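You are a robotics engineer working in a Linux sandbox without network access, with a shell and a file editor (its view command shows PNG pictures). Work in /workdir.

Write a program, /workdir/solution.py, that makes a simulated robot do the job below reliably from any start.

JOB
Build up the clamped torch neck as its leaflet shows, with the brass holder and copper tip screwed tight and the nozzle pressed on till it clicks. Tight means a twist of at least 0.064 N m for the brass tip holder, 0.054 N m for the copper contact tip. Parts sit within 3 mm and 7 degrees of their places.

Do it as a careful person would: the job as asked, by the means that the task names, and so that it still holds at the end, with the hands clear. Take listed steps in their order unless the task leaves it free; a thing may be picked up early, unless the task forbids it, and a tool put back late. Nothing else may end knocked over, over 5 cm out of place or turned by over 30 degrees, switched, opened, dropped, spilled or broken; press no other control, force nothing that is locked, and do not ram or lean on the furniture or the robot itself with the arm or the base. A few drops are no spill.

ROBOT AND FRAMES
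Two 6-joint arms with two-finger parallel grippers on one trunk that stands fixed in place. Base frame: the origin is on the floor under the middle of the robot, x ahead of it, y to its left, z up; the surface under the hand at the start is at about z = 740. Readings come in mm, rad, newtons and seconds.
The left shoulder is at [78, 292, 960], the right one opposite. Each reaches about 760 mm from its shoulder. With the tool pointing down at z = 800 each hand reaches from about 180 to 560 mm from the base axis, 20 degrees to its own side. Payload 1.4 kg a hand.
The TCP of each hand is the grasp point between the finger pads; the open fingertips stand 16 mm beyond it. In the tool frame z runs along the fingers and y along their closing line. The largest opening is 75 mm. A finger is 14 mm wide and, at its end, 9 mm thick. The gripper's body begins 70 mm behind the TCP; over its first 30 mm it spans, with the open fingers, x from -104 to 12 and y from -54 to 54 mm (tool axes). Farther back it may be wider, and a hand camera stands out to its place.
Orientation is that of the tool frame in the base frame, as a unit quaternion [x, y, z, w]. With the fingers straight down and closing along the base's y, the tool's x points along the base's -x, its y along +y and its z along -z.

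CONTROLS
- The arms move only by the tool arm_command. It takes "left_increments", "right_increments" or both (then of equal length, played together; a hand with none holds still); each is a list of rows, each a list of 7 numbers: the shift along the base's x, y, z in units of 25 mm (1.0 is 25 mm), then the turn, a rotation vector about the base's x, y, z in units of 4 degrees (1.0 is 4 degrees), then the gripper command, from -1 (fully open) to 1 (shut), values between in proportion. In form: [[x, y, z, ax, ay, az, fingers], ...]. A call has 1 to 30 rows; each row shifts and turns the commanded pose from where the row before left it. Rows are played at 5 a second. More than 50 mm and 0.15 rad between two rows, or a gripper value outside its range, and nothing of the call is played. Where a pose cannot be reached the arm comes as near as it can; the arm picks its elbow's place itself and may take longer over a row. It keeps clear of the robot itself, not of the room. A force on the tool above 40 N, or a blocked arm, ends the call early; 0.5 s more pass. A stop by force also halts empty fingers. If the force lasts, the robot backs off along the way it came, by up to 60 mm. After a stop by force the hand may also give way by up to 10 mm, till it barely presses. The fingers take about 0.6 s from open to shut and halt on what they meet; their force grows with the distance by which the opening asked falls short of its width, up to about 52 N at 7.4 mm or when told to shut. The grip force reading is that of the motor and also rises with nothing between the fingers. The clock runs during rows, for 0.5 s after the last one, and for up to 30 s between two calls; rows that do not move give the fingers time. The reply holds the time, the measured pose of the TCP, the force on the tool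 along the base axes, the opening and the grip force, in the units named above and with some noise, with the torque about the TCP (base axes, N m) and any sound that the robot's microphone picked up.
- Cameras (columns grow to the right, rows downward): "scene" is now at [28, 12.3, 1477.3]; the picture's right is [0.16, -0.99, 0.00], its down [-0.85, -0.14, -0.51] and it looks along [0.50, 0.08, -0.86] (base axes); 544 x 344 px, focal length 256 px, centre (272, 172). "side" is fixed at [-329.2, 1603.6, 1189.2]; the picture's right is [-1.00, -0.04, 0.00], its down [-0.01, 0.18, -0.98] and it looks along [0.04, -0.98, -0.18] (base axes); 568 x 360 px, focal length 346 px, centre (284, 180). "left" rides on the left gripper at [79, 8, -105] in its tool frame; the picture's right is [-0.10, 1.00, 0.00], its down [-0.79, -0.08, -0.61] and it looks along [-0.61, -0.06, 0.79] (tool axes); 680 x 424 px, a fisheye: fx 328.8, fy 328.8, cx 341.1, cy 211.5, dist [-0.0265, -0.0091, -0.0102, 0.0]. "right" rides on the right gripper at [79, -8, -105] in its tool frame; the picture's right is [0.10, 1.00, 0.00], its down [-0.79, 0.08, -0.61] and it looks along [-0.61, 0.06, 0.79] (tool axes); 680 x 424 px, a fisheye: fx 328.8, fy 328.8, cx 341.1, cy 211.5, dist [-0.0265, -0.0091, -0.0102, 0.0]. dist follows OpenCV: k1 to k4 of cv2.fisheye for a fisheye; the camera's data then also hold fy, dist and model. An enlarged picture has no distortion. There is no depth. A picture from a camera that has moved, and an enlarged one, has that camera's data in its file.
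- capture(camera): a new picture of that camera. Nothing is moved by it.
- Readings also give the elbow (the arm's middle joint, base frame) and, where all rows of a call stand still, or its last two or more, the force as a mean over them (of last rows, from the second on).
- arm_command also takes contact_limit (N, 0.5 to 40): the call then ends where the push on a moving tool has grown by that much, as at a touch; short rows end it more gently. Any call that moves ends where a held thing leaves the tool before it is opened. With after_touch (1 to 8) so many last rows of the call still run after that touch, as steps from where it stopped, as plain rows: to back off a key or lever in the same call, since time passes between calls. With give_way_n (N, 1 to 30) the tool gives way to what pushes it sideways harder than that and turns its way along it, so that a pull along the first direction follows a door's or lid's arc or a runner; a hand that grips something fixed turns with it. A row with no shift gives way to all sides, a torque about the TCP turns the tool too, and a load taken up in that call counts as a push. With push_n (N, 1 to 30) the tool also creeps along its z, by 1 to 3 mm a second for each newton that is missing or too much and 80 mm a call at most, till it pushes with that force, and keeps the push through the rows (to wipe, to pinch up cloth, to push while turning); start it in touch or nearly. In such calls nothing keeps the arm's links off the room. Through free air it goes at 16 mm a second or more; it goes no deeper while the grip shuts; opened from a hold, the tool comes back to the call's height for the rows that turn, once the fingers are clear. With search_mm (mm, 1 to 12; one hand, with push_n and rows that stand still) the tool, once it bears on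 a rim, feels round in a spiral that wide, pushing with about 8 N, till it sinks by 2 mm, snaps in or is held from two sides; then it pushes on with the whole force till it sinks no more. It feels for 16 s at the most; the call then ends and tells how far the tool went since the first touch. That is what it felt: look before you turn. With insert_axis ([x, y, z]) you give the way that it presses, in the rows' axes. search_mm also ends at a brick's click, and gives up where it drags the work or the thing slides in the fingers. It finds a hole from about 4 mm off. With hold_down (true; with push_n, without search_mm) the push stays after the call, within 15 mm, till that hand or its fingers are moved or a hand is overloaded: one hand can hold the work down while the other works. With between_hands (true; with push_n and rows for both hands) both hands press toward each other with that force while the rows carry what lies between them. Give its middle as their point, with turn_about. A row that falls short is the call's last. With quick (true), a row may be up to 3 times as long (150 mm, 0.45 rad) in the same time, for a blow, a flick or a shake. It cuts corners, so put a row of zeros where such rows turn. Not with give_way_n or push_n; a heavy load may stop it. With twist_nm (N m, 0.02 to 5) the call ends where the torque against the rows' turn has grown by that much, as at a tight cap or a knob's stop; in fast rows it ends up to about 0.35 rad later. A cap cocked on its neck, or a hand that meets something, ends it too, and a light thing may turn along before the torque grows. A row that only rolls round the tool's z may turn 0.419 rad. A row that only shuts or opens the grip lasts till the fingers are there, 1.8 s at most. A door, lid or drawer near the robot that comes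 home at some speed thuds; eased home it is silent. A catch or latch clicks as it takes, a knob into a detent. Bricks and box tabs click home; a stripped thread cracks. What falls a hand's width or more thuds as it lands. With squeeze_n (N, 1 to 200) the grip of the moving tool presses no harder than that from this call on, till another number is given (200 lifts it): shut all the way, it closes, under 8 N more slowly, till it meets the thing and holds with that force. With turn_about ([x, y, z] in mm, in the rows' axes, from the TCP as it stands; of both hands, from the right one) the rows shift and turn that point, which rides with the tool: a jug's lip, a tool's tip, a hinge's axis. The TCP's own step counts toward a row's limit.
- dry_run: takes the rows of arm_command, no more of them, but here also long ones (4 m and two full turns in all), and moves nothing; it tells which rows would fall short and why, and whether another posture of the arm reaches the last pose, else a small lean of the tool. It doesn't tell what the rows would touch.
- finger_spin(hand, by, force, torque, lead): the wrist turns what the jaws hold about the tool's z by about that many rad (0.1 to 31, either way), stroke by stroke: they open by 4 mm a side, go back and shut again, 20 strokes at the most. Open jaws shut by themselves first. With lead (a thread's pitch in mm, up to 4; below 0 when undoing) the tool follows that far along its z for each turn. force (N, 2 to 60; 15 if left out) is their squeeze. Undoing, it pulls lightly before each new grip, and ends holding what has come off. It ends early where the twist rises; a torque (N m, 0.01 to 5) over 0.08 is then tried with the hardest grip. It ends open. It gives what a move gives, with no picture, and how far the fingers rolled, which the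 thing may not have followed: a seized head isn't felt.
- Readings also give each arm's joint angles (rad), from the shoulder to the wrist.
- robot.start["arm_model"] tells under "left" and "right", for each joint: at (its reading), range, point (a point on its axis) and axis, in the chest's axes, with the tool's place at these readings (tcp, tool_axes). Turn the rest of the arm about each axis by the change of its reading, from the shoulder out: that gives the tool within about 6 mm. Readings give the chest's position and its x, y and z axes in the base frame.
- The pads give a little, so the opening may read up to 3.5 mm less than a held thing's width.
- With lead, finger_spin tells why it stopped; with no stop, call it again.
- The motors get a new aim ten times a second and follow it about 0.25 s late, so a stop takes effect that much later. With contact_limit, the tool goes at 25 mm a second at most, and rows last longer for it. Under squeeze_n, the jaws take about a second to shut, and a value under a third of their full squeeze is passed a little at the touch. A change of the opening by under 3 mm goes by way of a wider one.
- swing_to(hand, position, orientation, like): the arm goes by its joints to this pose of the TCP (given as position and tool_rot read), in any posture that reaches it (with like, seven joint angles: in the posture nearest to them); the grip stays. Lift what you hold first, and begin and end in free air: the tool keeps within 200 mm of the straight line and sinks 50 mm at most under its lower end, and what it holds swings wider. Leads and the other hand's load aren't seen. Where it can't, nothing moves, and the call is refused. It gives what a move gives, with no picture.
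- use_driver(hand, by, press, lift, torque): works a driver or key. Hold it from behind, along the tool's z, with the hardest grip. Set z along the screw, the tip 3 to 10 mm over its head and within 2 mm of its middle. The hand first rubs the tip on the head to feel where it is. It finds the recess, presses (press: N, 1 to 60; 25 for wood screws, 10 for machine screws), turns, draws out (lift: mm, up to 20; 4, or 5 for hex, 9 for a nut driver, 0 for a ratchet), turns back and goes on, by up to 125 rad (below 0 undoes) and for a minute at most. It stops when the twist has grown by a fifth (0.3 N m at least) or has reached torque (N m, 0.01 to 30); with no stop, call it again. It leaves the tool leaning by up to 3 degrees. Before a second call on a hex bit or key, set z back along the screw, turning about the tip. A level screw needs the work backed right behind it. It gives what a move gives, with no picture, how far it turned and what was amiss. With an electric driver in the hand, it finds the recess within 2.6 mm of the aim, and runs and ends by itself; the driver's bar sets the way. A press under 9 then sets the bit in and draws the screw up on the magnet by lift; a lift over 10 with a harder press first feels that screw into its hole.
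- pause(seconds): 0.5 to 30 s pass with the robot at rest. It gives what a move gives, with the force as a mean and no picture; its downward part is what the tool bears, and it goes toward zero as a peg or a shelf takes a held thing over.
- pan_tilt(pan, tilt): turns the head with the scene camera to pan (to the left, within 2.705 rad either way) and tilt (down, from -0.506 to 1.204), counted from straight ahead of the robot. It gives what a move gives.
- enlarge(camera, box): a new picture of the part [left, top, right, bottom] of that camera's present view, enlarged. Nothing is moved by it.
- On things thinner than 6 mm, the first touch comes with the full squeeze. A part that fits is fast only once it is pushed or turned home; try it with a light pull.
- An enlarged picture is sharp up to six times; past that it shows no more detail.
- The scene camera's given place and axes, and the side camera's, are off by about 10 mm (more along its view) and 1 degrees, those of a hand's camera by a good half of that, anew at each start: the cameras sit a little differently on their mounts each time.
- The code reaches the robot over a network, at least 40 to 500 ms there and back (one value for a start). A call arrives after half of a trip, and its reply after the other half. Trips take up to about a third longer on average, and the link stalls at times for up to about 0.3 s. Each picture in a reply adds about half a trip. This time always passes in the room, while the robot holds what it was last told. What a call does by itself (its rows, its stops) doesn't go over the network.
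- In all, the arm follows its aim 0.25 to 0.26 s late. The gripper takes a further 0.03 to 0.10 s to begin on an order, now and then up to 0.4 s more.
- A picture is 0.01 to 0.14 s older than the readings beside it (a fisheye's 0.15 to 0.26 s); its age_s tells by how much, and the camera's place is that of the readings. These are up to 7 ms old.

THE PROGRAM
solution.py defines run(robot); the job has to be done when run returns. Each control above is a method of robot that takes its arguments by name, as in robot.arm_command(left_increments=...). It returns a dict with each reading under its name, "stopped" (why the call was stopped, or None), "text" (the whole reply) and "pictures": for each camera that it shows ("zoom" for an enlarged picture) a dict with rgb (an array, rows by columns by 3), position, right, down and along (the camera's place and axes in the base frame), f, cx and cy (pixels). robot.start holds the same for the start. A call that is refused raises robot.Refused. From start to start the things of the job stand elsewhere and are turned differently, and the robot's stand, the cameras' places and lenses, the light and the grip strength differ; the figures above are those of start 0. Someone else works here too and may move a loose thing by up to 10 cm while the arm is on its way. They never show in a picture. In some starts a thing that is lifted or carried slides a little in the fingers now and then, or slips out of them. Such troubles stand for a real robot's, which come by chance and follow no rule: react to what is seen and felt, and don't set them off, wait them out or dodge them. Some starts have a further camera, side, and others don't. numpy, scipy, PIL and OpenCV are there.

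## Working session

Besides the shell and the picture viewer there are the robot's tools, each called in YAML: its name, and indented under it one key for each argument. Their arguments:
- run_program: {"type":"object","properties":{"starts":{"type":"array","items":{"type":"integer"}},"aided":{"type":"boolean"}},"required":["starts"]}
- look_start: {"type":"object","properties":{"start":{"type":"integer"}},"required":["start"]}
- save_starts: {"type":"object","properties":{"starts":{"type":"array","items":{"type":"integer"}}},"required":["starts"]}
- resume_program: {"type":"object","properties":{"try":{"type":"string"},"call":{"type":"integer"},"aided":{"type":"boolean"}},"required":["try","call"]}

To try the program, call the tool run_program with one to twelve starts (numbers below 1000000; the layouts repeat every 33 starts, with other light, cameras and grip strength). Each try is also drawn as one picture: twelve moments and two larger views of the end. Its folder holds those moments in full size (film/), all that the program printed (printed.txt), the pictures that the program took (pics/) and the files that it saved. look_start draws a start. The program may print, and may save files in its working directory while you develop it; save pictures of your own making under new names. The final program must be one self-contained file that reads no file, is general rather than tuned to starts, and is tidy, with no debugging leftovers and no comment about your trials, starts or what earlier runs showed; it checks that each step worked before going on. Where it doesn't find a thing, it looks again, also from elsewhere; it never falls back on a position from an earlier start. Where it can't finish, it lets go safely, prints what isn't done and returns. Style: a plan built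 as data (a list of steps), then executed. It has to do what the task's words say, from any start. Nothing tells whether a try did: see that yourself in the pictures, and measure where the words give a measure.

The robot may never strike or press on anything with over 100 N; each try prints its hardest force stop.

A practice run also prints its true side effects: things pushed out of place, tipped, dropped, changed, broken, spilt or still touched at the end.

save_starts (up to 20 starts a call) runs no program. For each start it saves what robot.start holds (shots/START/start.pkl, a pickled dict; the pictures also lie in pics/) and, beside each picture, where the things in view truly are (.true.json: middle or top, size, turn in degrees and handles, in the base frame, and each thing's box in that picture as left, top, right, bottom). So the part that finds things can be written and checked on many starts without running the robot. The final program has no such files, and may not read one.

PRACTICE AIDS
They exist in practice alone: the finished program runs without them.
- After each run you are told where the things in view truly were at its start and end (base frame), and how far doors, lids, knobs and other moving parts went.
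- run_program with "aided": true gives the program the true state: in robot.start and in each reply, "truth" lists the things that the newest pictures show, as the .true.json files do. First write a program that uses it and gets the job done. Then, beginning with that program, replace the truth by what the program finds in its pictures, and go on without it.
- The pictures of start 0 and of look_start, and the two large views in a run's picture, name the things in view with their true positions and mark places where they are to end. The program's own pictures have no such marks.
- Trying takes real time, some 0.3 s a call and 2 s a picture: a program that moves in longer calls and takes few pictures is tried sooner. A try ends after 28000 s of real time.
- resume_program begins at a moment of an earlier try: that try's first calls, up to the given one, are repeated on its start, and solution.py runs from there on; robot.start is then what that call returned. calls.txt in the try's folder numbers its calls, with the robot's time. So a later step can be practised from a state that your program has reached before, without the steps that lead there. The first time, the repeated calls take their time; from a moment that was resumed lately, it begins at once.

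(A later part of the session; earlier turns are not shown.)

```bash
cd /workdir && cat src/a_geometry.py src/b_shapes.py src/c_vision.py
```

```text
"""Builds up the clamped torch neck: insulator ring, tip holder, gas diffuser, contact tip and nozzle.

The head camera finds the neck and the parts by fitting their outlines. Each arm learns its own errors from looks at
the neck, measures how a part lies in its fingers, and feels it into place. The steps are listed in PLAN, at the end.
"""
import math
from contextlib import suppress
from dataclasses import dataclass, field
from itertools import product

import cv2
import numpy as np
from scipy.spatial import cKDTree

UP = np.array([0.0, 0.0, 1.0])
DEG = np.pi / 180


# ---------------------------------------------------------------- geometry (mm, rad; poses are 4 x 4)

def unit(v):
    v = np.asarray(v, float)
    return v / np.linalg.norm(v, axis=-1, keepdims=True)


def rotation(vector):
    x, y, z = map(float, vector)
    angle = math.hypot(x, y, z) or 1.0
    s, c = math.sin(angle) / angle, 2 * (math.sin(angle / 2) / angle) ** 2
    return np.array([[1 - c * (y * y + z * z), c * x * y - s * z, c * x * z + s * y],
                     [c * x * y + s * z, 1 - c * (x * x + z * z), c * y * z - s * x],
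                     [c * x * z - s * y, c * y * z + s * x, 1 - c * (x * x + y * y)]])


def rotvec(R):
    half = np.array([R[2, 1] - R[1, 2], R[0, 2] - R[2, 0], R[1, 0] - R[0, 1]]) / 2
    if np.trace(R) > 2.99:
        return half * (1 + half @ half / 6)
    return cv2.Rodrigues(np.ascontiguousarray(R))[0].ravel()


def swing(a, b):
    """The shortest rotation that takes direction a to direction b."""
    axis = np.cross(a, b)
    if np.linalg.norm(axis) < 1e-9:
        return np.eye(3) if np.dot(a, b) > 0 else rotation(np.pi * unit(np.cross(a, [1, 2, 3])))
    return rotation(unit(axis) * np.arctan2(np.linalg.norm(axis), np.dot(a, b)))


def frame(p=(0, 0, 0), R=None):
    T = np.eye(4)
    T[:3, 3] = p
    if R is not None:
        T[:3, :3] = R
    return T


def spun(angle, p=(0, 0, 0)):
    return frame(p, rotation(angle * UP))


def inverse(T):
    return frame(-T[:3, 3] @ T[:3, :3], T[:3, :3].T)


def carry(T, points):
    return np.asarray(points, float) @ T[:3, :3].T + T[:3, 3]


def nudged(T, step):
    """T shifted by step[:3] and turned about its own origin by the rotation vector step[3:]."""
    return frame(T[:3, 3] + step[:3], rotation(step[3:]) @ T[:3, :3])


def difference(T, start):
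    """The step that nudges start into T."""
    return np.r_[T[:3, 3] - start[:3, 3], rotvec(T[:3, :3] @ start[:3, :3].T)]


def turned(T, angle, centre, axis=UP):
    R = rotation(np.asarray(axis) * angle)
    return frame(centre - R @ centre, R) @ T


def raised(T, height):
    return frame(height * UP) @ T


def backed(T, distance):
    return T @ frame(-distance * UP)


def spread(shift, turn):
    """The covariance of a pose from standard deviations in mm and degrees."""
    return np.diag(np.r_[np.broadcast_to(shift, 3), np.broadcast_to(turn, 3) * DEG] ** 2)


def tilt_of(T):
    return np.arccos(np.clip(T[2, 2], -1, 1))


def angle_between(A, B):
    return np.arccos(np.clip(((A[:3, :3] * B[:3, :3]).sum() - 1) / 2, -1, 1))


def heading(v):
    return np.arctan2(v[1], v[0])


def wrapped(angle, period=2 * np.pi):
    return (angle + period / 2) % period - period / 2


# ---------------------------------------------------------------- shapes, with the edges a camera sees of them

def segments(pairs, step, trim=0.7):
    """Points along straight edges, and the edges' directions."""
    points, directions = [np.zeros((0, 3))], [np.zeros((0, 3))]
    for a, b in pairs:
        a, b = np.asarray(a, float), np.asarray(b, float)
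        length = np.linalg.norm(b - a)
        count = max(2, int(length / step))
        points.append(a + np.linspace(trim, length - trim, count)[:, None] * (b - a) / length)
        directions.append(np.tile((b - a) / length, (count, 1)))
    return np.vstack(points), np.vstack(directions)


def circle(r, z, step):
    count = max(16, int(2 * np.pi * r / step))
    angle = np.arange(count) * 2 * np.pi / count
    out = np.c_[np.cos(angle), np.sin(angle), np.zeros(count)]
    return out * r + z * UP, np.cross(UP, out), out


def joined(edge_sets):
    return tuple(np.vstack(column) for column in zip(*edge_sets))


def behind_convex(points, eye, normals, limits):
    """Which points are hidden by the convex solid normals . x <= limits."""
    room, rate = limits - points @ normals.T, (eye - points) @ normals.T
    at = room / np.where(abs(rate) < 1e-9, 1e-9, rate)
    enter = np.where(rate < 0, at, 0).max(1)
    return np.maximum(enter, 0) < np.where(rate >= 0, at, 1).min(1)


class Lathe:
    """A turned solid: the (r, z) corners of its section, anticlockwise, and the rims that show as lines."""
    GRID = 0.05

    def __init__(self, section, rims=(), bevels=()):
        self.section, self.rims, self.bevels = np.array(section, float), rims, bevels
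        self.low = self.section[:, 1].min() - 1
        cells = np.round((self.section - [0, self.low]) / self.GRID).astype(np.int32)
        solid = cv2.fillPoly(np.zeros(cells.max(0)[::-1] + 20, np.uint8), [cells], 1)
        self.solid = cv2.erode(solid, np.ones((5, 5), np.uint8)).astype(bool)

    def hides(self, points, eye):
        along = points[:, None] + np.geomspace(0.3, 90, 48)[:, None] * unit(eye - points)[:, None]
        row = np.clip((along[..., 2] - self.low) / self.GRID, 0, self.solid.shape[0] - 1).astype(int)
        column = np.minimum(np.hypot(along[..., 0], along[..., 1]) / self.GRID, self.solid.shape[1] - 1)
        return self.solid[row, column.astype(int)].any(1)

    def edges(self, eye, step):
        sides = np.roll(self.section, -1, 0) - self.section
        found, flanks = [], []
        for k, (r, z) in enumerate(self.section):
            dr, dz = sides[k]
            if r > 0:
                points, directions, out = circle(r, z, step)
                facing = [((out * s[1] - UP * s[0]) * (eye - points)).sum(1) > 0 for s in (sides[k - 1], sides[k])]
                convex = sides[k - 1, 0] * dz > sides[k - 1, 1] * dr
                keep = ((facing[0] != facing[1]) & convex) | ((r, z) in self.rims)
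                if (r, z) in self.bevels:
                    keep |= (eye[2] - z) * (z - self.section[:, 1].mean()) > 0
                found.append((points[keep], directions[keep]))
            cosine = (r + (eye[2] - z) * dr / dz) / max(np.hypot(*eye[:2]), 1e-6) if dz > 2 else 1
            if abs(cosine) < 0.98:
                for angle in heading(eye) + np.arccos(cosine) * np.array([-1, 1]):
                    out = np.array([np.cos(angle), np.sin(angle), 0])
                    flanks.append((out * r + UP * z, out * (r + dr) + UP * (z + dz)))
        points, directions = joined(found + [segments(flanks, step, 0.4)])
        seen = ~self.hides(points, eye)
        return points[seen], directions[seen]


class Prism:
    """A bar along z whose sides stand at even angles, this far from its axis; the first one faces x."""

    def __init__(self, sides, length, bore=None, stride=1):
        self.length, self.bore, self.stride, self.count = length, bore, stride, len(sides)
        angle = np.arange(self.count) * 2 * np.pi / self.count
        self.faces = np.vstack([np.c_[np.cos(angle), np.sin(angle), 0 * angle], UP, -UP])
        self.limits = np.r_[sides, length, 0]
        meeting = [[k, (k + 1) % self.count, -1] for k in range(self.count)]
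        self.corners = np.array([np.linalg.solve(self.faces[three], self.limits[three] - 0.07) for three in meeting])

    def hides(self, points, eye):
        return behind_convex(points, eye, self.faces, self.limits - 0.1)

    def edges(self, eye, step):
        *facing, top, bottom = self.faces @ eye > self.limits
        low, high, sides = self.corners, self.corners + (self.length - 0.15) * UP, range(self.count)
        pairs = [(low[k - 1], high[k - 1]) for k in sides if facing[k - 1] or facing[k]]
        pairs += [(high[k - 1], high[k]) for k in sides if facing[k] or top]
        pairs += [(low[k - 1], low[k]) for k in sides if facing[k] or bottom]
        holes = [circle(self.bore, z, step)[:2] for z, seen in ((self.length, top), (0, bottom)) if seen and self.bore]
        return joined([segments(pairs, step * self.stride)] + holes)


def tube(outer, bore, length, bevel):
    rims = [(r, z) for r in (outer, bore) for z in (bevel, length - bevel)]
    return Lathe([(bore + bevel, 0), (outer - bevel, 0), (outer, bevel), (outer, length - bevel),
                  (outer - bevel, length), (bore + bevel, length), (bore, length - bevel), (bore, bevel)], bevels=rims)


class Fingers:
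    """The two fingertips in the tool frame, at a given opening."""
    OUTER = (((7, 2.97, 15), (7, 7.82, -12)), ((7, 8.9, -14), (7, 16.36, -32)), ((6.5, 0.3, 16), (6.5, 2.3, 16)))
    INNER = (((6, 0, 16), (-4, 0, 16)), ((-6, -0.11, 14.5), (-30, 0.94, -9)))
    FACES = np.array([[0, -1, 0], [1, 0, 0], [0, 0, 1], [-0.7, 0, 0.71], [0, 0.96, 0.27], [0, 0, -1]])
    LIMITS = np.array([0.3, 7.8, 16.8, 15.4, 7.8, 70])

    def __init__(self, gap):
        self.half = np.array([0, gap / 2, 0])

    def hides(self, points, eye):
        return np.any([behind_convex(points * side - self.half, eye * side - self.half, self.FACES, self.LIMITS)
                       for side in ([1, 1, 1], [1, -1, 1])], 0)

    def edges(self, eye, step):
        pairs = []
        for side in (1, -1):
            lines = self.OUTER + (self.INNER if side * eye[1] < self.half[1] - 3 else ())
            pairs += [(np.array(line) + self.half) * [1, side, 1] for line in lines]
        return segments(pairs, step, 0.4)


class Plate:
    """The clamp's black foot with its white label, in the frame of the neck's top face."""
    CENTRE, HALF, THICK = np.array([0, -70, -143.8]), np.array([34.55, 94.6]), 7.4
    LABEL, BOLT = np.array([[-33, -51], [-20.25, -51], [-20.25, 51], [-33, 51]]), np.array([25, 84, THICK])
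    BODY = (((0, -50, -79), (0, -132, -117), 24), ((0, -50, -79), (0, 0, -52), 12),
            ((0, -100, -135), (0, -100, -115), 20))     # the torch's handle and its post, as rods
    WITH_NECK = BODY + (((0, 0, -52), (0, 0, 0), 15),)

    def hides(self, points, eye, rods=BODY):
        hidden = np.zeros(len(points), bool)
        sight = unit(eye - points)[:, None]
        for a, b, radius in rods:
            to_axis = np.linspace(a, b, 14)[None] - points[:, None]
            ahead = np.maximum((to_axis * sight).sum(-1, keepdims=True), 0)
            hidden |= (np.linalg.norm(to_axis - ahead * sight, axis=-1) < radius).any(1)
        return hidden

    def edges(self, eye, step):
        corners = np.c_[self.HALF * [[-1, -1], [1, -1], [1, 1], [-1, 1]], np.zeros(4)] + self.CENTRE
        label = np.c_[self.LABEL, np.full(4, self.THICK)] + self.CENTRE
        pairs = [(label[k - 1], label[k]) for k in range(4)]
        for k in range(4):
            facing = np.cross(corners[k] - corners[k - 1], UP) @ (eye - corners[k]) > 0
            lift = UP * (0.35 if facing else self.THICK - 0.35)
            pairs.append((corners[k - 1] + lift, corners[k] + lift))
        points, directions = segments(pairs, 3 * step, 1.5)
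        seen = ~self.hides(points, eye, self.WITH_NECK)
        return points[seen], directions[seen]


class Stack:
    """Shapes fixed to one another, as (shape, pose); only the edges of the first few may count."""

    def __init__(self, members, shown=None):
        self.members, self.shown = [(shape, pose, inverse(pose)) for shape, pose in members], shown

    def hides(self, points, eye, skip=None):
        return np.any([shape.hides(carry(back, points), carry(back, eye)) & (shape is not skip)
                       for shape, _, back in self.members], 0)

    def edges(self, eye, step):
        found = []
        for shape, pose, back in self.members[:self.shown]:
            points, directions = shape.edges(carry(back, eye), step)
            points, directions = carry(pose, points), directions @ pose[:3, :3].T
            seen = ~self.hides(points, eye, shape) if len(self.members) > 1 else slice(None)
            found.append((points[seen], directions[seen]))
        return joined(found)


PLATE = Plate()
BOARD = Prism([160, 28, 160, 28], 12, stride=4)
STAND = Prism([122, 440, 122, 440], 64)
NECK = Lathe([(0, -37.4), (12.87, -37.4), (13.45, -36.82), (13.45, -28.68), (12.87, -28.1), (9.8, -28.1), (9.8, -9.93),
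              (9.95, -9.92), (9.95, -7.45), (9.8, -7.44), (9.8, -1.22), (8.58, 0), (2.7, 0), (2.7, 6.4), (2.08, 7.85),
              (0, 7.85)], [(9.8, -28.1), (9.95, -9.92), (9.95, -7.45)])
RING = tube(14.6, 10.43, 11.9, 0.56)
HOLDER = Prism([6] * 6, 26, bore=3.38)
DIFFUSER = tube(9.78, 7.45, 24, 0.52)
TIP = Lathe([(0, 0), (2, 0), (2.87, 1.35), (2.87, 8.1), (4.95, 8.1), (4.95, 26), (3.15, 33.3), (2.55, 34), (0, 34)])
NOZZLE = Lathe([(10.6, 0), (12.8, 0), (13.5, 0.7), (13.5, 5.4), (13.6, 5.5), (13.6, 15.5), (13.5, 15.6), (13.5, 54),
                (10.2, 76), (7.9, 76), (10.6, 54)], [(13.6, 5.5), (13.6, 15.5), (10.2, 76), (7.9, 76)])


# ---------------------------------------------------------------- fitting shapes to pictures

def camera_pose(picture):
    u, _, vt = np.linalg.svd(np.array([picture["right"], picture["down"], picture["along"]], float).T)
    return frame(picture["position"], u @ vt)


class View:
    """An undistorted picture, the pose of its camera, and the things in it that may hide others."""

    def __init__(self, picture, pose, blockers=(), shrink=3):
        self.rgb, self.pose, self.blockers, self.shrink = np.asarray(picture["rgb"]), pose, list(blockers), shrink
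        self.f, self.centre = picture["f"], np.array([picture["cx"], picture["cy"]]) - 0.5
        smooth = cv2.GaussianBlur(self.rgb.astype(np.float32), (0, 0), 1.0)
        self.level = cv2.GaussianBlur(smooth.mean(-1), (0, 0), 3) + 25
        self.gradient = [cv2.Sobel(smooth, -1, 1 - k, k) / 8 for k in (0, 1)]
        self.small = cv2.resize(self.rgb.astype(np.float32), None, fx=1 / shrink, fy=1 / shrink,
                                interpolation=cv2.INTER_AREA)
        gx, gy = (cv2.Sobel(np.log(self.small + 25), -1, 1 - k, k) / 8 for k in (0, 1))
        xx, yy, xy = (gx * gx).sum(-1), (gy * gy).sum(-1), (gx * gy).sum(-1)
        self.field = (np.dstack([xx - yy, 2 * xy]) / (xx + yy + 0.02 ** 2)[..., None]).astype(np.float32)

    @property
    def eye(self):
        return self.pose[:3, 3]

    def project(self, points):
        local = (points - self.eye) @ self.pose[:3, :3]
        return self.centre + self.f * local[..., :2] / local[..., 2:]

    def ray(self, pixels):
        flat = (np.asarray(pixels, float) - self.centre) / self.f
        return unit(np.concatenate([flat, np.ones(flat.shape[:-1] + (1,))], -1) @ self.pose[:3, :3].T)

    def shows(self, pixels, border=4):
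        return ((pixels > border) & (pixels < np.array(self.rgb.shape[1::-1]) - border)).all(-1)

    def outline(self, shape, pose, step=0.6, whole=False, hidden=False):
        """The visible edge points of a shape: in space, in the picture, and their normals in the picture."""
        points, directions = shape.edges(carry(inverse(pose), self.eye), step)
        points, directions = carry(pose, points), directions @ pose[:3, :3].T
        keep = np.ones(len(points), bool) if whole else self.shows(self.project(points))
        for blocker, place in self.blockers:
            if blocker is not shape and not hidden:
                back = inverse(place)
                keep &= ~blocker.hides(carry(back, points), carry(back, self.eye))
        points, directions = points[keep], directions[keep]
        pixels = self.project(points)
        along = unit(self.project(points + 0.01 * directions) - pixels)
        return points, pixels, along[:, ::-1] * [-1, 1]

    def edges_near(self, pixels, normals, reach, most=5):
        """The picture's edges along each point's normal: their distances, and how clear they are (0 to 1)."""
        offsets = np.arange(-reach - 0.5, reach + 0.51, 0.5)
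        across = 0
        for aside in (-1.5, 0, 1.5):
            at = pixels[:, None] + offsets[:, None] * normals[:, None] + aside * (normals[:, ::-1] * [1, -1])[:, None]
            across = across + sum(cv2.remap(self.gradient[k], at.astype(np.float32), None, cv2.INTER_LINEAR)
                                  * normals[:, k, None, None] for k in (0, 1)) / 3
        strength = np.linalg.norm(across, axis=-1)
        left, middle, right = strength[:, :-2], strength[:, 1:-1], strength[:, 2:]
        level = cv2.remap(self.level, at.astype(np.float32), None, cv2.INTER_LINEAR, borderValue=255)
        peaks = middle * ((middle >= left) & (middle > right)) / level[:, 1:-1]
        between = 0.5 * (left - right) / np.minimum(left - 2 * middle + right, -1e-9)
        distance, clarity = offsets[1:-1] + 0.5 * np.clip(between, -1, 1), np.clip((peaks - 0.006) / 0.02, 0, 1)
        best = np.argsort(-peaks, axis=1)[:, :most]
        return np.take_along_axis(distance, best, 1), np.take_along_axis(clarity, best, 1)


class Fit:
    """The pose at which shapes lie best on the edges in some views, given a prior pose and its covariance."""
    PIXEL_ERROR = 2.5
    THOROUGH, QUICK = ((14, 160), (9, 160), (4, 30), (2.5, 1)), ((12, 40), (5, 10))

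    def __init__(self, pairs, prior, covariance, start=None, rounds=THOROUGH):
        self.prior, self.stiffness = prior, np.linalg.inv(covariance)
        self.pose, self.score, self.count = prior if start is None else start, 0.0, 0
        self.information, self.random = np.zeros((6, 6)), np.random.default_rng(0)
        for reach, tries in rounds:
            found = [self.measure(view, shape, reach) for view, shape in pairs]
            found = [edges for edges in found if edges is not None]
            if sum(len(edges[0]) for edges in found) < 12:
                self.score = 0.0
                return
            self.improve(*(np.concatenate(column) for column in zip(*found)), reach, tries)

    def measure(self, view, shape, reach):
        points, pixels, normals = view.outline(shape, self.pose)
        if len(points):
            motions = list(np.eye(3)) + [np.cross(axis, points - self.pose[:3, 3]) for axis in np.eye(3)]
            slopes = [((view.project(points + 1e-4 * m) - pixels) * normals).sum(1) * 1e4 for m in motions]
            return np.array(slopes).T, *view.edges_near(pixels, normals, reach), self.crowd(view, points, pixels)

    @staticmethod
    def crowd(view, points, pixels):
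        """How many edge points share each one's spot in the picture; together they count as one."""
        spot = 0.3 * view.f / np.linalg.norm(points[0] - view.eye)
        return cKDTree(pixels).query_ball_point(pixels, spot, return_length=True)

    def improve(self, slopes, distance, clarity, crowd, reach, tries):
        """Pulls many scattered poses to the edges nearest them, and keeps the one that ends best."""
        self.count, stride = len(slopes), -(-len(slopes) // 160) if tries > 1 else 1
        slopes, distance, clarity, crowd = (column[::stride] for column in (slopes, distance, clarity, crowd))
        to_prior, worth = difference(self.prior, self.pose), stride / self.PIXEL_ERROR ** 2
        scatter = np.linalg.inv(slopes.T @ slopes / len(slopes) * (5 / reach) ** 2 + self.stiffness)
        steps = self.random.normal(size=(tries, 6)) @ np.linalg.cholesky(scatter).T
        steps *= np.linspace(0, 1.3, tries)[:, None]
        products = (slopes[:, :, None] * slopes[:, None]).reshape(-1, 36)
        for width in np.geomspace(0.3 * reach + 0.5, 0.9, 8):
            miss = (distance.T[:, None] - steps @ slopes.T).astype(np.float32)
            trust = clarity.T[:, None].astype(np.float32) / (1 + (miss / np.float32(width)) ** 2) ** 2
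            trust *= trust.max(0) / (trust.sum(0) + 1e-6) * worth
            information = (trust.sum(0) @ products).reshape(-1, 6, 6)
            pull = (trust * miss).sum(0) @ slopes + (to_prior - steps) @ self.stiffness
            steps = steps + np.linalg.solve(information + self.stiffness, pull[..., None])[..., 0]
        miss = distance.T[:, None] - steps @ slopes.T
        agreement = (clarity.T[:, None] * np.exp(-(miss / 1.2) ** 2)).max(0).sum(1)
        best = np.argmax(agreement * worth - 0.5 * (((steps - to_prior) @ self.stiffness) * (steps - to_prior)).sum(1))
        self.pose, self.information = nudged(self.pose, steps[best]), information[best]
        self.score = float(np.average((clarity.T * (abs(miss[:, best]) < 1.2)).max(0), weights=1 / crowd))


def candidates(view, shape, poses, radius):
    """Slides the outline of each pose over the picture; gives (match, moved pose), the best first."""
    found = []
    for pose in poses:
        distance = np.linalg.norm(pose[:3, 3] - view.eye)
        margin = int(radius * view.f / distance / view.shrink) + 1
        _, pixels, normals = view.outline(shape, pose, 1.0, whole=True, hidden=radius > 10)
        if len(pixels) < 12:
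            continue
        cells = np.round((pixels + 0.5) / view.shrink - 0.5).astype(int)
        low, size = cells.min(0), np.ptp(cells, axis=0) + 1
        if size.max() > 600:
            continue
        template = np.zeros((size[1], size[0], 2), np.float32)
        np.add.at(template, tuple((cells - low).T[::-1]),
                  np.c_[normals[:, 0] ** 2 - normals[:, 1] ** 2, 2 * normals[:, 0] * normals[:, 1]])
        window = cv2.warpAffine(view.field, np.c_[np.eye(2), margin - low], tuple(int(n) for n in size + 2 * margin))
        _, match, _, place = cv2.minMaxLoc(cv2.matchTemplate(window, template, cv2.TM_CCORR) / len(pixels))
        sight = view.ray(view.project(pose[:3, 3]) + (np.array(place) - margin) * view.shrink)
        found.append((match, frame(view.eye + sight * distance, pose[:3, :3])))
    return sorted(found, key=lambda item: -item[0])


def locate(view, shape, prior, covariance, radius, attitudes=(np.eye(3),)):
    """Finds a shape that may be off its prior pose by up to radius, and fits it."""
    sight = prior[:3, 3] - view.eye
    steps = int(radius / (0.025 * np.linalg.norm(sight)) + 0.8)
    poses = [frame(view.eye + sight * 1.025 ** k, prior[:3, :3] @ R)
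             for k in range(-steps, steps + 1) for R in attitudes]
    starts = [pose for _, pose in candidates(view, shape, poses, radius)[:4]] or [prior]
    fits = [Fit([(view, shape)], frame(prior[:3, 3], pose[:3, :3]), covariance, pose, Fit.QUICK) for pose in starts]
    best = max(fits, key=lambda fit: fit.score)
    return Fit([(view, shape)], best.prior, covariance, best.pose)
```

```bash
cd /workdir && cat src/d_kinematics.py src/e_bench.py
```

```text
# ---------------------------------------------------------------- the arms' kinematics

LIMITS = np.array([[-2.583, 3.019], [-1.535, 2.059], [0.035, 3.054], [-1.535, 1.535], [0.035, 3.106], [-2.059, 2.059]])
LINKS = np.array([[20, 0, 0], [0, 0, 264], [245, 0, 60], [0, 0, -74], [0, 0, 0], [-44, 0, -166.3]])
HOME = np.array([0, 0, 90, 90, 90, 0]) * DEG
STRAIGHT_ELBOW = np.arctan2(60, 245)
FINGERS_DOWN = np.diag([-1.0, 1.0, -1.0])
SHOULDER_PLAY = 0.12 * DEG
STIFFNESS = np.array([360e3, 360e3, 360e3, 18e3, 11e3, 9e3])    # N mm for a radian


def leaning(yaw, lean):
    """Fingers pointing down and, by lean, towards the heading yaw; the closing line is level."""
    return rotation(yaw * UP) @ rotation([0, -lean, 0]) @ FINGERS_DOWN


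class Chain:
    """One arm's links, each with a small unknown shift and turn that is learnt from looks at the neck."""

    def __init__(self, side):
        self.sign = 1 if side == "right" else -1
        self.shoulder = np.array([60, -300.0 * self.sign, 960])
        self.axes = np.array([[0, 0, 1], [0, 1, 0], [0, 1, 0], [0, 1, 0], [-1, 0, 0], [0, 0, -1]], float)
        self.axes[[0, 4, 5]] *= self.sign
        self.errors = np.zeros((7, 6))
        self.doubt = np.tile([5, 5, 5, 0.5 * DEG, 0.5 * DEG, 0.5 * DEG], (7, 1))
        self.doubt[:6, 3:] += 2.5 * DEG * abs(self.axes)
        self.doubt[0, :3], self.doubt[6] = 20, [8, 8, 8, DEG, DEG, DEG]

    def frames(self, q, errors=None):
        """The frame before each joint, and last the tool frame."""
        p, R, frames = self.shoulder, np.eye(3), []
        for k in range(7):
            if errors is not None:
                p, R = p + R @ errors[k, :3], R @ rotation(errors[k, 3:])
            frames.append(frame(p, R if k < 6 else R @ FINGERS_DOWN))
            if k < 6:
                R = R @ rotation(self.axes[k] * (q[k] - HOME[k]))
                p = p + R @ LINKS[k]
        return frames

    def correction(self, q, slack=0.0):
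        """What takes a pose as the motors read it to where it truly is."""
        true_q = q - [SHOULDER_PLAY * slack, 0, 0, 0, 0, 0]
        return self.frames(true_q, self.errors)[6] @ inverse(self.frames(q)[6])

    def slopes(self, q, point):
        """How a pose at point, riding on the tool, moves with each link error."""
        frames, columns = self.frames(q, self.errors), []
        frames[6] = frames[6] @ frame(R=FINGERS_DOWN)
        for T in frames:
            R = T[:3, :3]
            columns.append(np.block([[R, np.cross(R.T, point - T[:3, 3]).T], [np.zeros((3, 3)), R]]))
        return np.hstack(columns)

    def give(self, q, force):
        """How far the joints yield to a force on the tool."""
        *frames, tool = self.frames(q)
        torques = [T[:3, :3] @ axis @ np.cross(tool[:3, 3] - T[:3, 3], force) for T, axis in zip(frames, self.axes)]
        return np.array(torques) / STIFFNESS

    def joints(self, T):
        """The joint angles for a pose as the motors read it; beyond reach the elbow's angle falls below straight."""
        wrist = carry(T, [-44, 0, -166.3]) - self.shoulder
        back = rotation(-heading(wrist) * UP)
        hand = back @ T[:3, :3] @ FINGERS_DOWN
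        pitch, roll = np.arctan2(hand[0, 2], hand[2, 2]), np.arcsin(np.clip(-hand[1, 2], -1, 1))
        spin = heading((rotation([-roll, 0, 0]) @ rotation([0, -pitch, 0]) @ hand)[:, 0])
        out, up = np.hypot(*wrist[:2]) - 20 + 74 * np.sin(pitch), wrist[2] + 74 * np.cos(pitch)
        span, upper, fore = np.hypot(out, up), LINKS[1, 2], np.linalg.norm(LINKS[2])
        cosine = (span ** 2 + upper ** 2 - fore ** 2) / (2 * span * upper)
        lift = np.arctan2(out, up) - np.arccos(np.clip(cosine, -1, 1))
        droop = STRAIGHT_ELBOW - np.arctan2(up - upper * np.cos(lift), out - upper * np.sin(lift))
        elbow = droop - lift + np.pi / 2 - max(0, span - upper - fore) / 100
        return np.array([self.sign * heading(wrist), lift, elbow, pitch - droop + np.pi / 2,
                         np.pi / 2 - self.sign * roll, -self.sign * spin])

    def solve(self, T, slack=0.0, rounds=4):
        """The joint angles and the motors' pose that put the tool truly at T."""
        aim = T
        for _ in range(rounds):
            aim = inverse(self.correction(self.joints(aim), slack)) @ T
        return self.joints(aim), aim


def headroom(q):
    """How far the joints are from their stops, and the elbow from straight, in rad."""
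    return min((q - LIMITS[:, 0]).min(), (LIMITS[:, 1] - q).min(), (q[2] - STRAIGHT_ELBOW - 0.2) / 2)


# ---------------------------------------------------------------- the parts, the bench, and what to keep clear of

TABLE, NECK_HEIGHT = 740.0, 143.0
FINGER_SPHERES = 64     # how many of a hand's spheres come before those of its body


class Trouble(Exception):
    """A step did not work out."""


class NoWay(Trouble):
    """An arm cannot get there; it has not moved."""


def lying(towards, tilt=np.pi / 2):
    """The attitude of a part that is tipped over towards a heading."""
    return rotation(towards * UP) @ rotation([0, tilt, 0])


@dataclass(eq=False)
class Part:
    """A part of the torch. Its frame sits in the middle of its foot, with z along its axis."""
    name: str
    shape: object
    width: float
    length: float
    band: tuple         # the stretch of its length that has the full width
    low: float          # how far over its foot the fingertips grip it best
    tint: tuple         # log(red / green) and log(green / blue) against the table's grey
    reversible: bool    # whether it looks the same with either end down
    mouth: float        # where its foot meets what it goes on; this and the next are heights over the neck's top face
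    loose: float        # where it comes to rest by its own weight
    seat: float         # where it ends
    way: tuple          # how its foot goes on, as (mm forwards, mm over the mouth, degrees leaning back)
    pose: np.ndarray = None     # where it was last seen; None while it is held or lost
    lifted: bool = False
    mounted: bool = False
    end_known: bool = False     # whether it has turned out that only this end of it will do as its foot
    tried: list = field(default_factory=list)   # hand poses with which it has been fetched
    letdowns: list = field(default_factory=list)    # places where it seemed to be but could not be had

    @property
    def radius(self):
        return self.width / 2 / (np.cos(30 * DEG) if self.shape is HOLDER else 1)

    def span(self, hold):
        """The least and the most that it measures between the fingers, with this pose in their frame."""
        return (self.length, self.length) if abs(hold[1, 2]) > 0.7 else (self.width, 2 * self.radius)

    def middle(self, pose):
        return carry(pose, [0, 0, self.length / 2])

    def about(self, middle, R):
        """The pose with this middle and attitude."""
        return frame(middle - R[:, 2] * self.length / 2, R)

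    def end_for_end(self, pose):
        return pose @ frame(self.length * UP, FINGERS_DOWN)

    def lose(self):
        self.letdowns.append(self.middle(self.pose))
        self.pose = None

    def ends(self, pose):
        return carry(pose, [[0, 0, 0], [0, 0, self.length]])

    def skin(self, depth=0.0):
        """Points just under the outer surface."""
        rim = circle(1, 0, 1)[2] * (self.width / 2 - depth)
        return np.vstack([rim + z * UP for z in np.linspace(self.band[0] + depth, self.band[1] - depth, 4)])

    def spheres(self):
        size = min(self.radius, self.length / 2, 6.0)
        rim = circle(1, 0, 1)[2][::2] * (self.radius - size)
        heights = np.linspace(size, self.length - size, int(self.length / 10) + 2)
        return np.array([np.r_[p + z * UP, size] for z in heights for p in rim])

    def depth(self, R):
        """How far its lowest point is below its middle, in this attitude."""
        return -((np.vstack([self.skin(), self.ends(frame())]) - self.length / 2 * UP) @ R[2]).min()

    def level(self, R):
        """The attitude made exactly upright, or exactly lying with x downwards, if it nearly is."""
        axis = R[:, 2]
        if abs(axis[2]) < 0.1:
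            return lying(heading(axis))
        return swing(axis, np.sign(axis[2]) * UP) @ R if abs(axis[2]) > 0.99 else R

    def spins(self):
        """Turns about its axis that change its outline."""
        return [rotation(a * DEG * UP) for a in ((0, 20, -20) if self.shape is HOLDER else (0,))]

    def attitudes(self, tilt):
        """The ways in which it can rest with its axis at this angle from upright."""
        if tilt in (0, 180):
            return [rotation([tilt * DEG, 0, 0]) @ R for R in self.spins()]
        headings = range(0, 180 if tilt == 90 and self.reversible else 360, 15 if tilt == 90 else 24)
        return [lying(a * DEG, tilt * DEG) for a in headings]


def hand_spheres(gap, sign):
    """Spheres (x, y, z, radius) that fill the fingers, the gripper's body and its camera, in the tool frame."""
    spheres = []
    for z, r in zip((14.5, 11, 7, 2, -4, -12, -22, -34, -47, -60), (1.6, 2, 2.4, 2.9, 3.4, 4.3, 6.2, 8.5, 11, 13)):
        far = -88 if z == -60 else 1.03 * z - 21.5 + 1.4 * r
        spheres += [(x, side * (gap / 2 + r), z, r) for x in np.linspace(7 - r, far, 4) for side in (1, -1)]
    spheres += [(x, y, z, 19) for x in np.linspace(-88, -4, 5) for y in np.linspace(-38, 38, 4) for z in (-86, -112)]
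    spheres += [(84, -8 * sign, -112, 24), (55, -4 * sign, -122, 18), (25, 0, -125, 22), (-44, 0, -160, 48)]
    return np.array(spheres, float)


def placed(spheres, pose):
    return np.c_[carry(pose, spheres[:, :3]), spheres[:, 3]]


def outside(beyond):
    return np.linalg.norm(np.maximum(beyond, 0), axis=1) + np.minimum(beyond.max(1), 0)


def to_box(points, middle, half):
    return outside(abs(points - middle) - half)


def to_cylinder(points, radius, low, high):
    x, y, z = points.T
    return outside(np.c_[np.hypot(x, y) - radius, np.maximum(low - z, z - high)])


def to_rod(points, a, b, radius):
    a, along = np.array(a), np.subtract(b, a)
    nearest = a + np.clip((points - a) @ along / (along @ along), 0, 1)[:, None] * along
    return np.linalg.norm(points - nearest, axis=1) - radius


class Bench:
    """What is known of the bench: the neck's frame (x towards the leaflet), the peg board and the parts."""
    PEGS = ((-125, 8.7, 26), (0, 8.5, 18), (60, 6, 20), (125, 2.7, 18))
    ROBOT_STAND = frame([50, 0, 798])
    LEADS = ((-120, -700, -143), (125, 394, 22))

    def __init__(self, parts):
        self.parts, self.neck, self.board = parts, None, None

    @property
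    def top(self):
        return self.neck[:3, 3]

    @property
    def summit(self):
        """How high the neck's stud, or the highest part on it, stands over its top face."""
        return max([8.0] + [part.loose + part.length for part in self.parts if part.mounted])

    def spots(self, xs, ys):
        """Points on the table, from distances behind the neck and to its left."""
        return carry(self.neck, [[x, y, -NECK_HEIGHT] for x in xs for y in ys])

    def stack(self, shown=None):
        """The neck with the parts that are on it."""
        return Stack([(NECK, frame())] + [(part.shape, inverse(self.neck) @ part.pose)
                                          for part in self.parts if part.mounted], shown)

    def scenery(self, neck=True):
        """Everything known that can hide something, as (shape, pose)."""
        things = [(PLATE, self.neck), (NECK, self.neck)] * neck + [(BOARD, self.board)]
        things += [(part.shape, part.pose) for part in self.parts if neck or not part.mounted]
        return [thing for thing in things if thing[1] is not None]

    def hidden(self, part, pose, eye):
        """The share of a part that other things hide from an eye."""
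        things = Stack(self.scenery() + [(STAND, self.ROBOT_STAND)])
        return things.hides(carry(pose, part.skin(1.0)[::3]), eye, skip=part.shape).mean()

    def floor(self, point, R):
        """The height of what a part stands on that has its middle over this point; a leaning one reaches the table."""
        if 0.1 < abs(R[2, 2]) < 0.97:
            return TABLE
        if self.board is not None and (abs(carry(inverse(self.board), point)[:2]) < BOARD.limits[:2]).all():
            return TABLE + BOARD.length
        return TABLE + Plate.THICK * (abs(carry(inverse(self.neck), point) - Plate.CENTRE)[:2] < Plate.HALF).all()

    def distances(self, points, ignore=()):
        """The distance of each point from the nearest solid thing other than the table."""
        local = carry(inverse(self.neck), points)
        found = [to_box(points, carry(self.ROBOT_STAND, STAND.length / 2 * UP), STAND.limits[[0, 1, 4]] / [1, 1, 2]),
                 to_box(local, *self.LEADS), to_box(local, Plate.CENTRE, np.r_[Plate.HALF, Plate.THICK]),
                 to_cylinder(abs(local - Plate.CENTRE) - Plate.BOLT, 4.6, 0, 3.5)]
        found += [to_rod(local, *rod) for rod in Plate.BODY]
        if NECK not in ignore:
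            found += [to_cylinder(local, r, -52, top) for r, top in ((13.5, -28), (10, 0), (3, 8))]
        if self.board is not None:
            local = carry(inverse(self.board), points)
            found.append(to_box(local, 0, BOARD.limits[[0, 1, 4]]))
            found += [to_cylinder(local - [x, 0, 0], r, 0, top) for x, r, top in self.PEGS]
        found += [to_cylinder(carry(inverse(part.pose), points), part.radius, 0, part.length)
                  for part in self.parts if part.pose is not None and part.shape not in ignore]
        return np.min(found, 0) - 0.8

    def clearance(self, spheres, ignore=()):
        return (np.minimum(self.distances(spheres[:, :3], ignore), spheres[:, 2] - TABLE) - spheres[:, 3]).min()

    def intrusion(self, spheres):
        """How deep spheres reach into the bench's back row, where the leaflet and the welding sets stand."""
        x, y, z = carry(inverse(self.neck), spheres[:, :3]).T
        height, r = z + NECK_HEIGHT, spheres[:, 3]
        leaflet = np.min([x - 35 - 0.45 * height, 275 - height, 240 - y], 0) + r
        welders = np.min([x - 20, -240 - y, 320 - height], 0) + r
        return max(0.0, leaflet.max(), welders.max())
```

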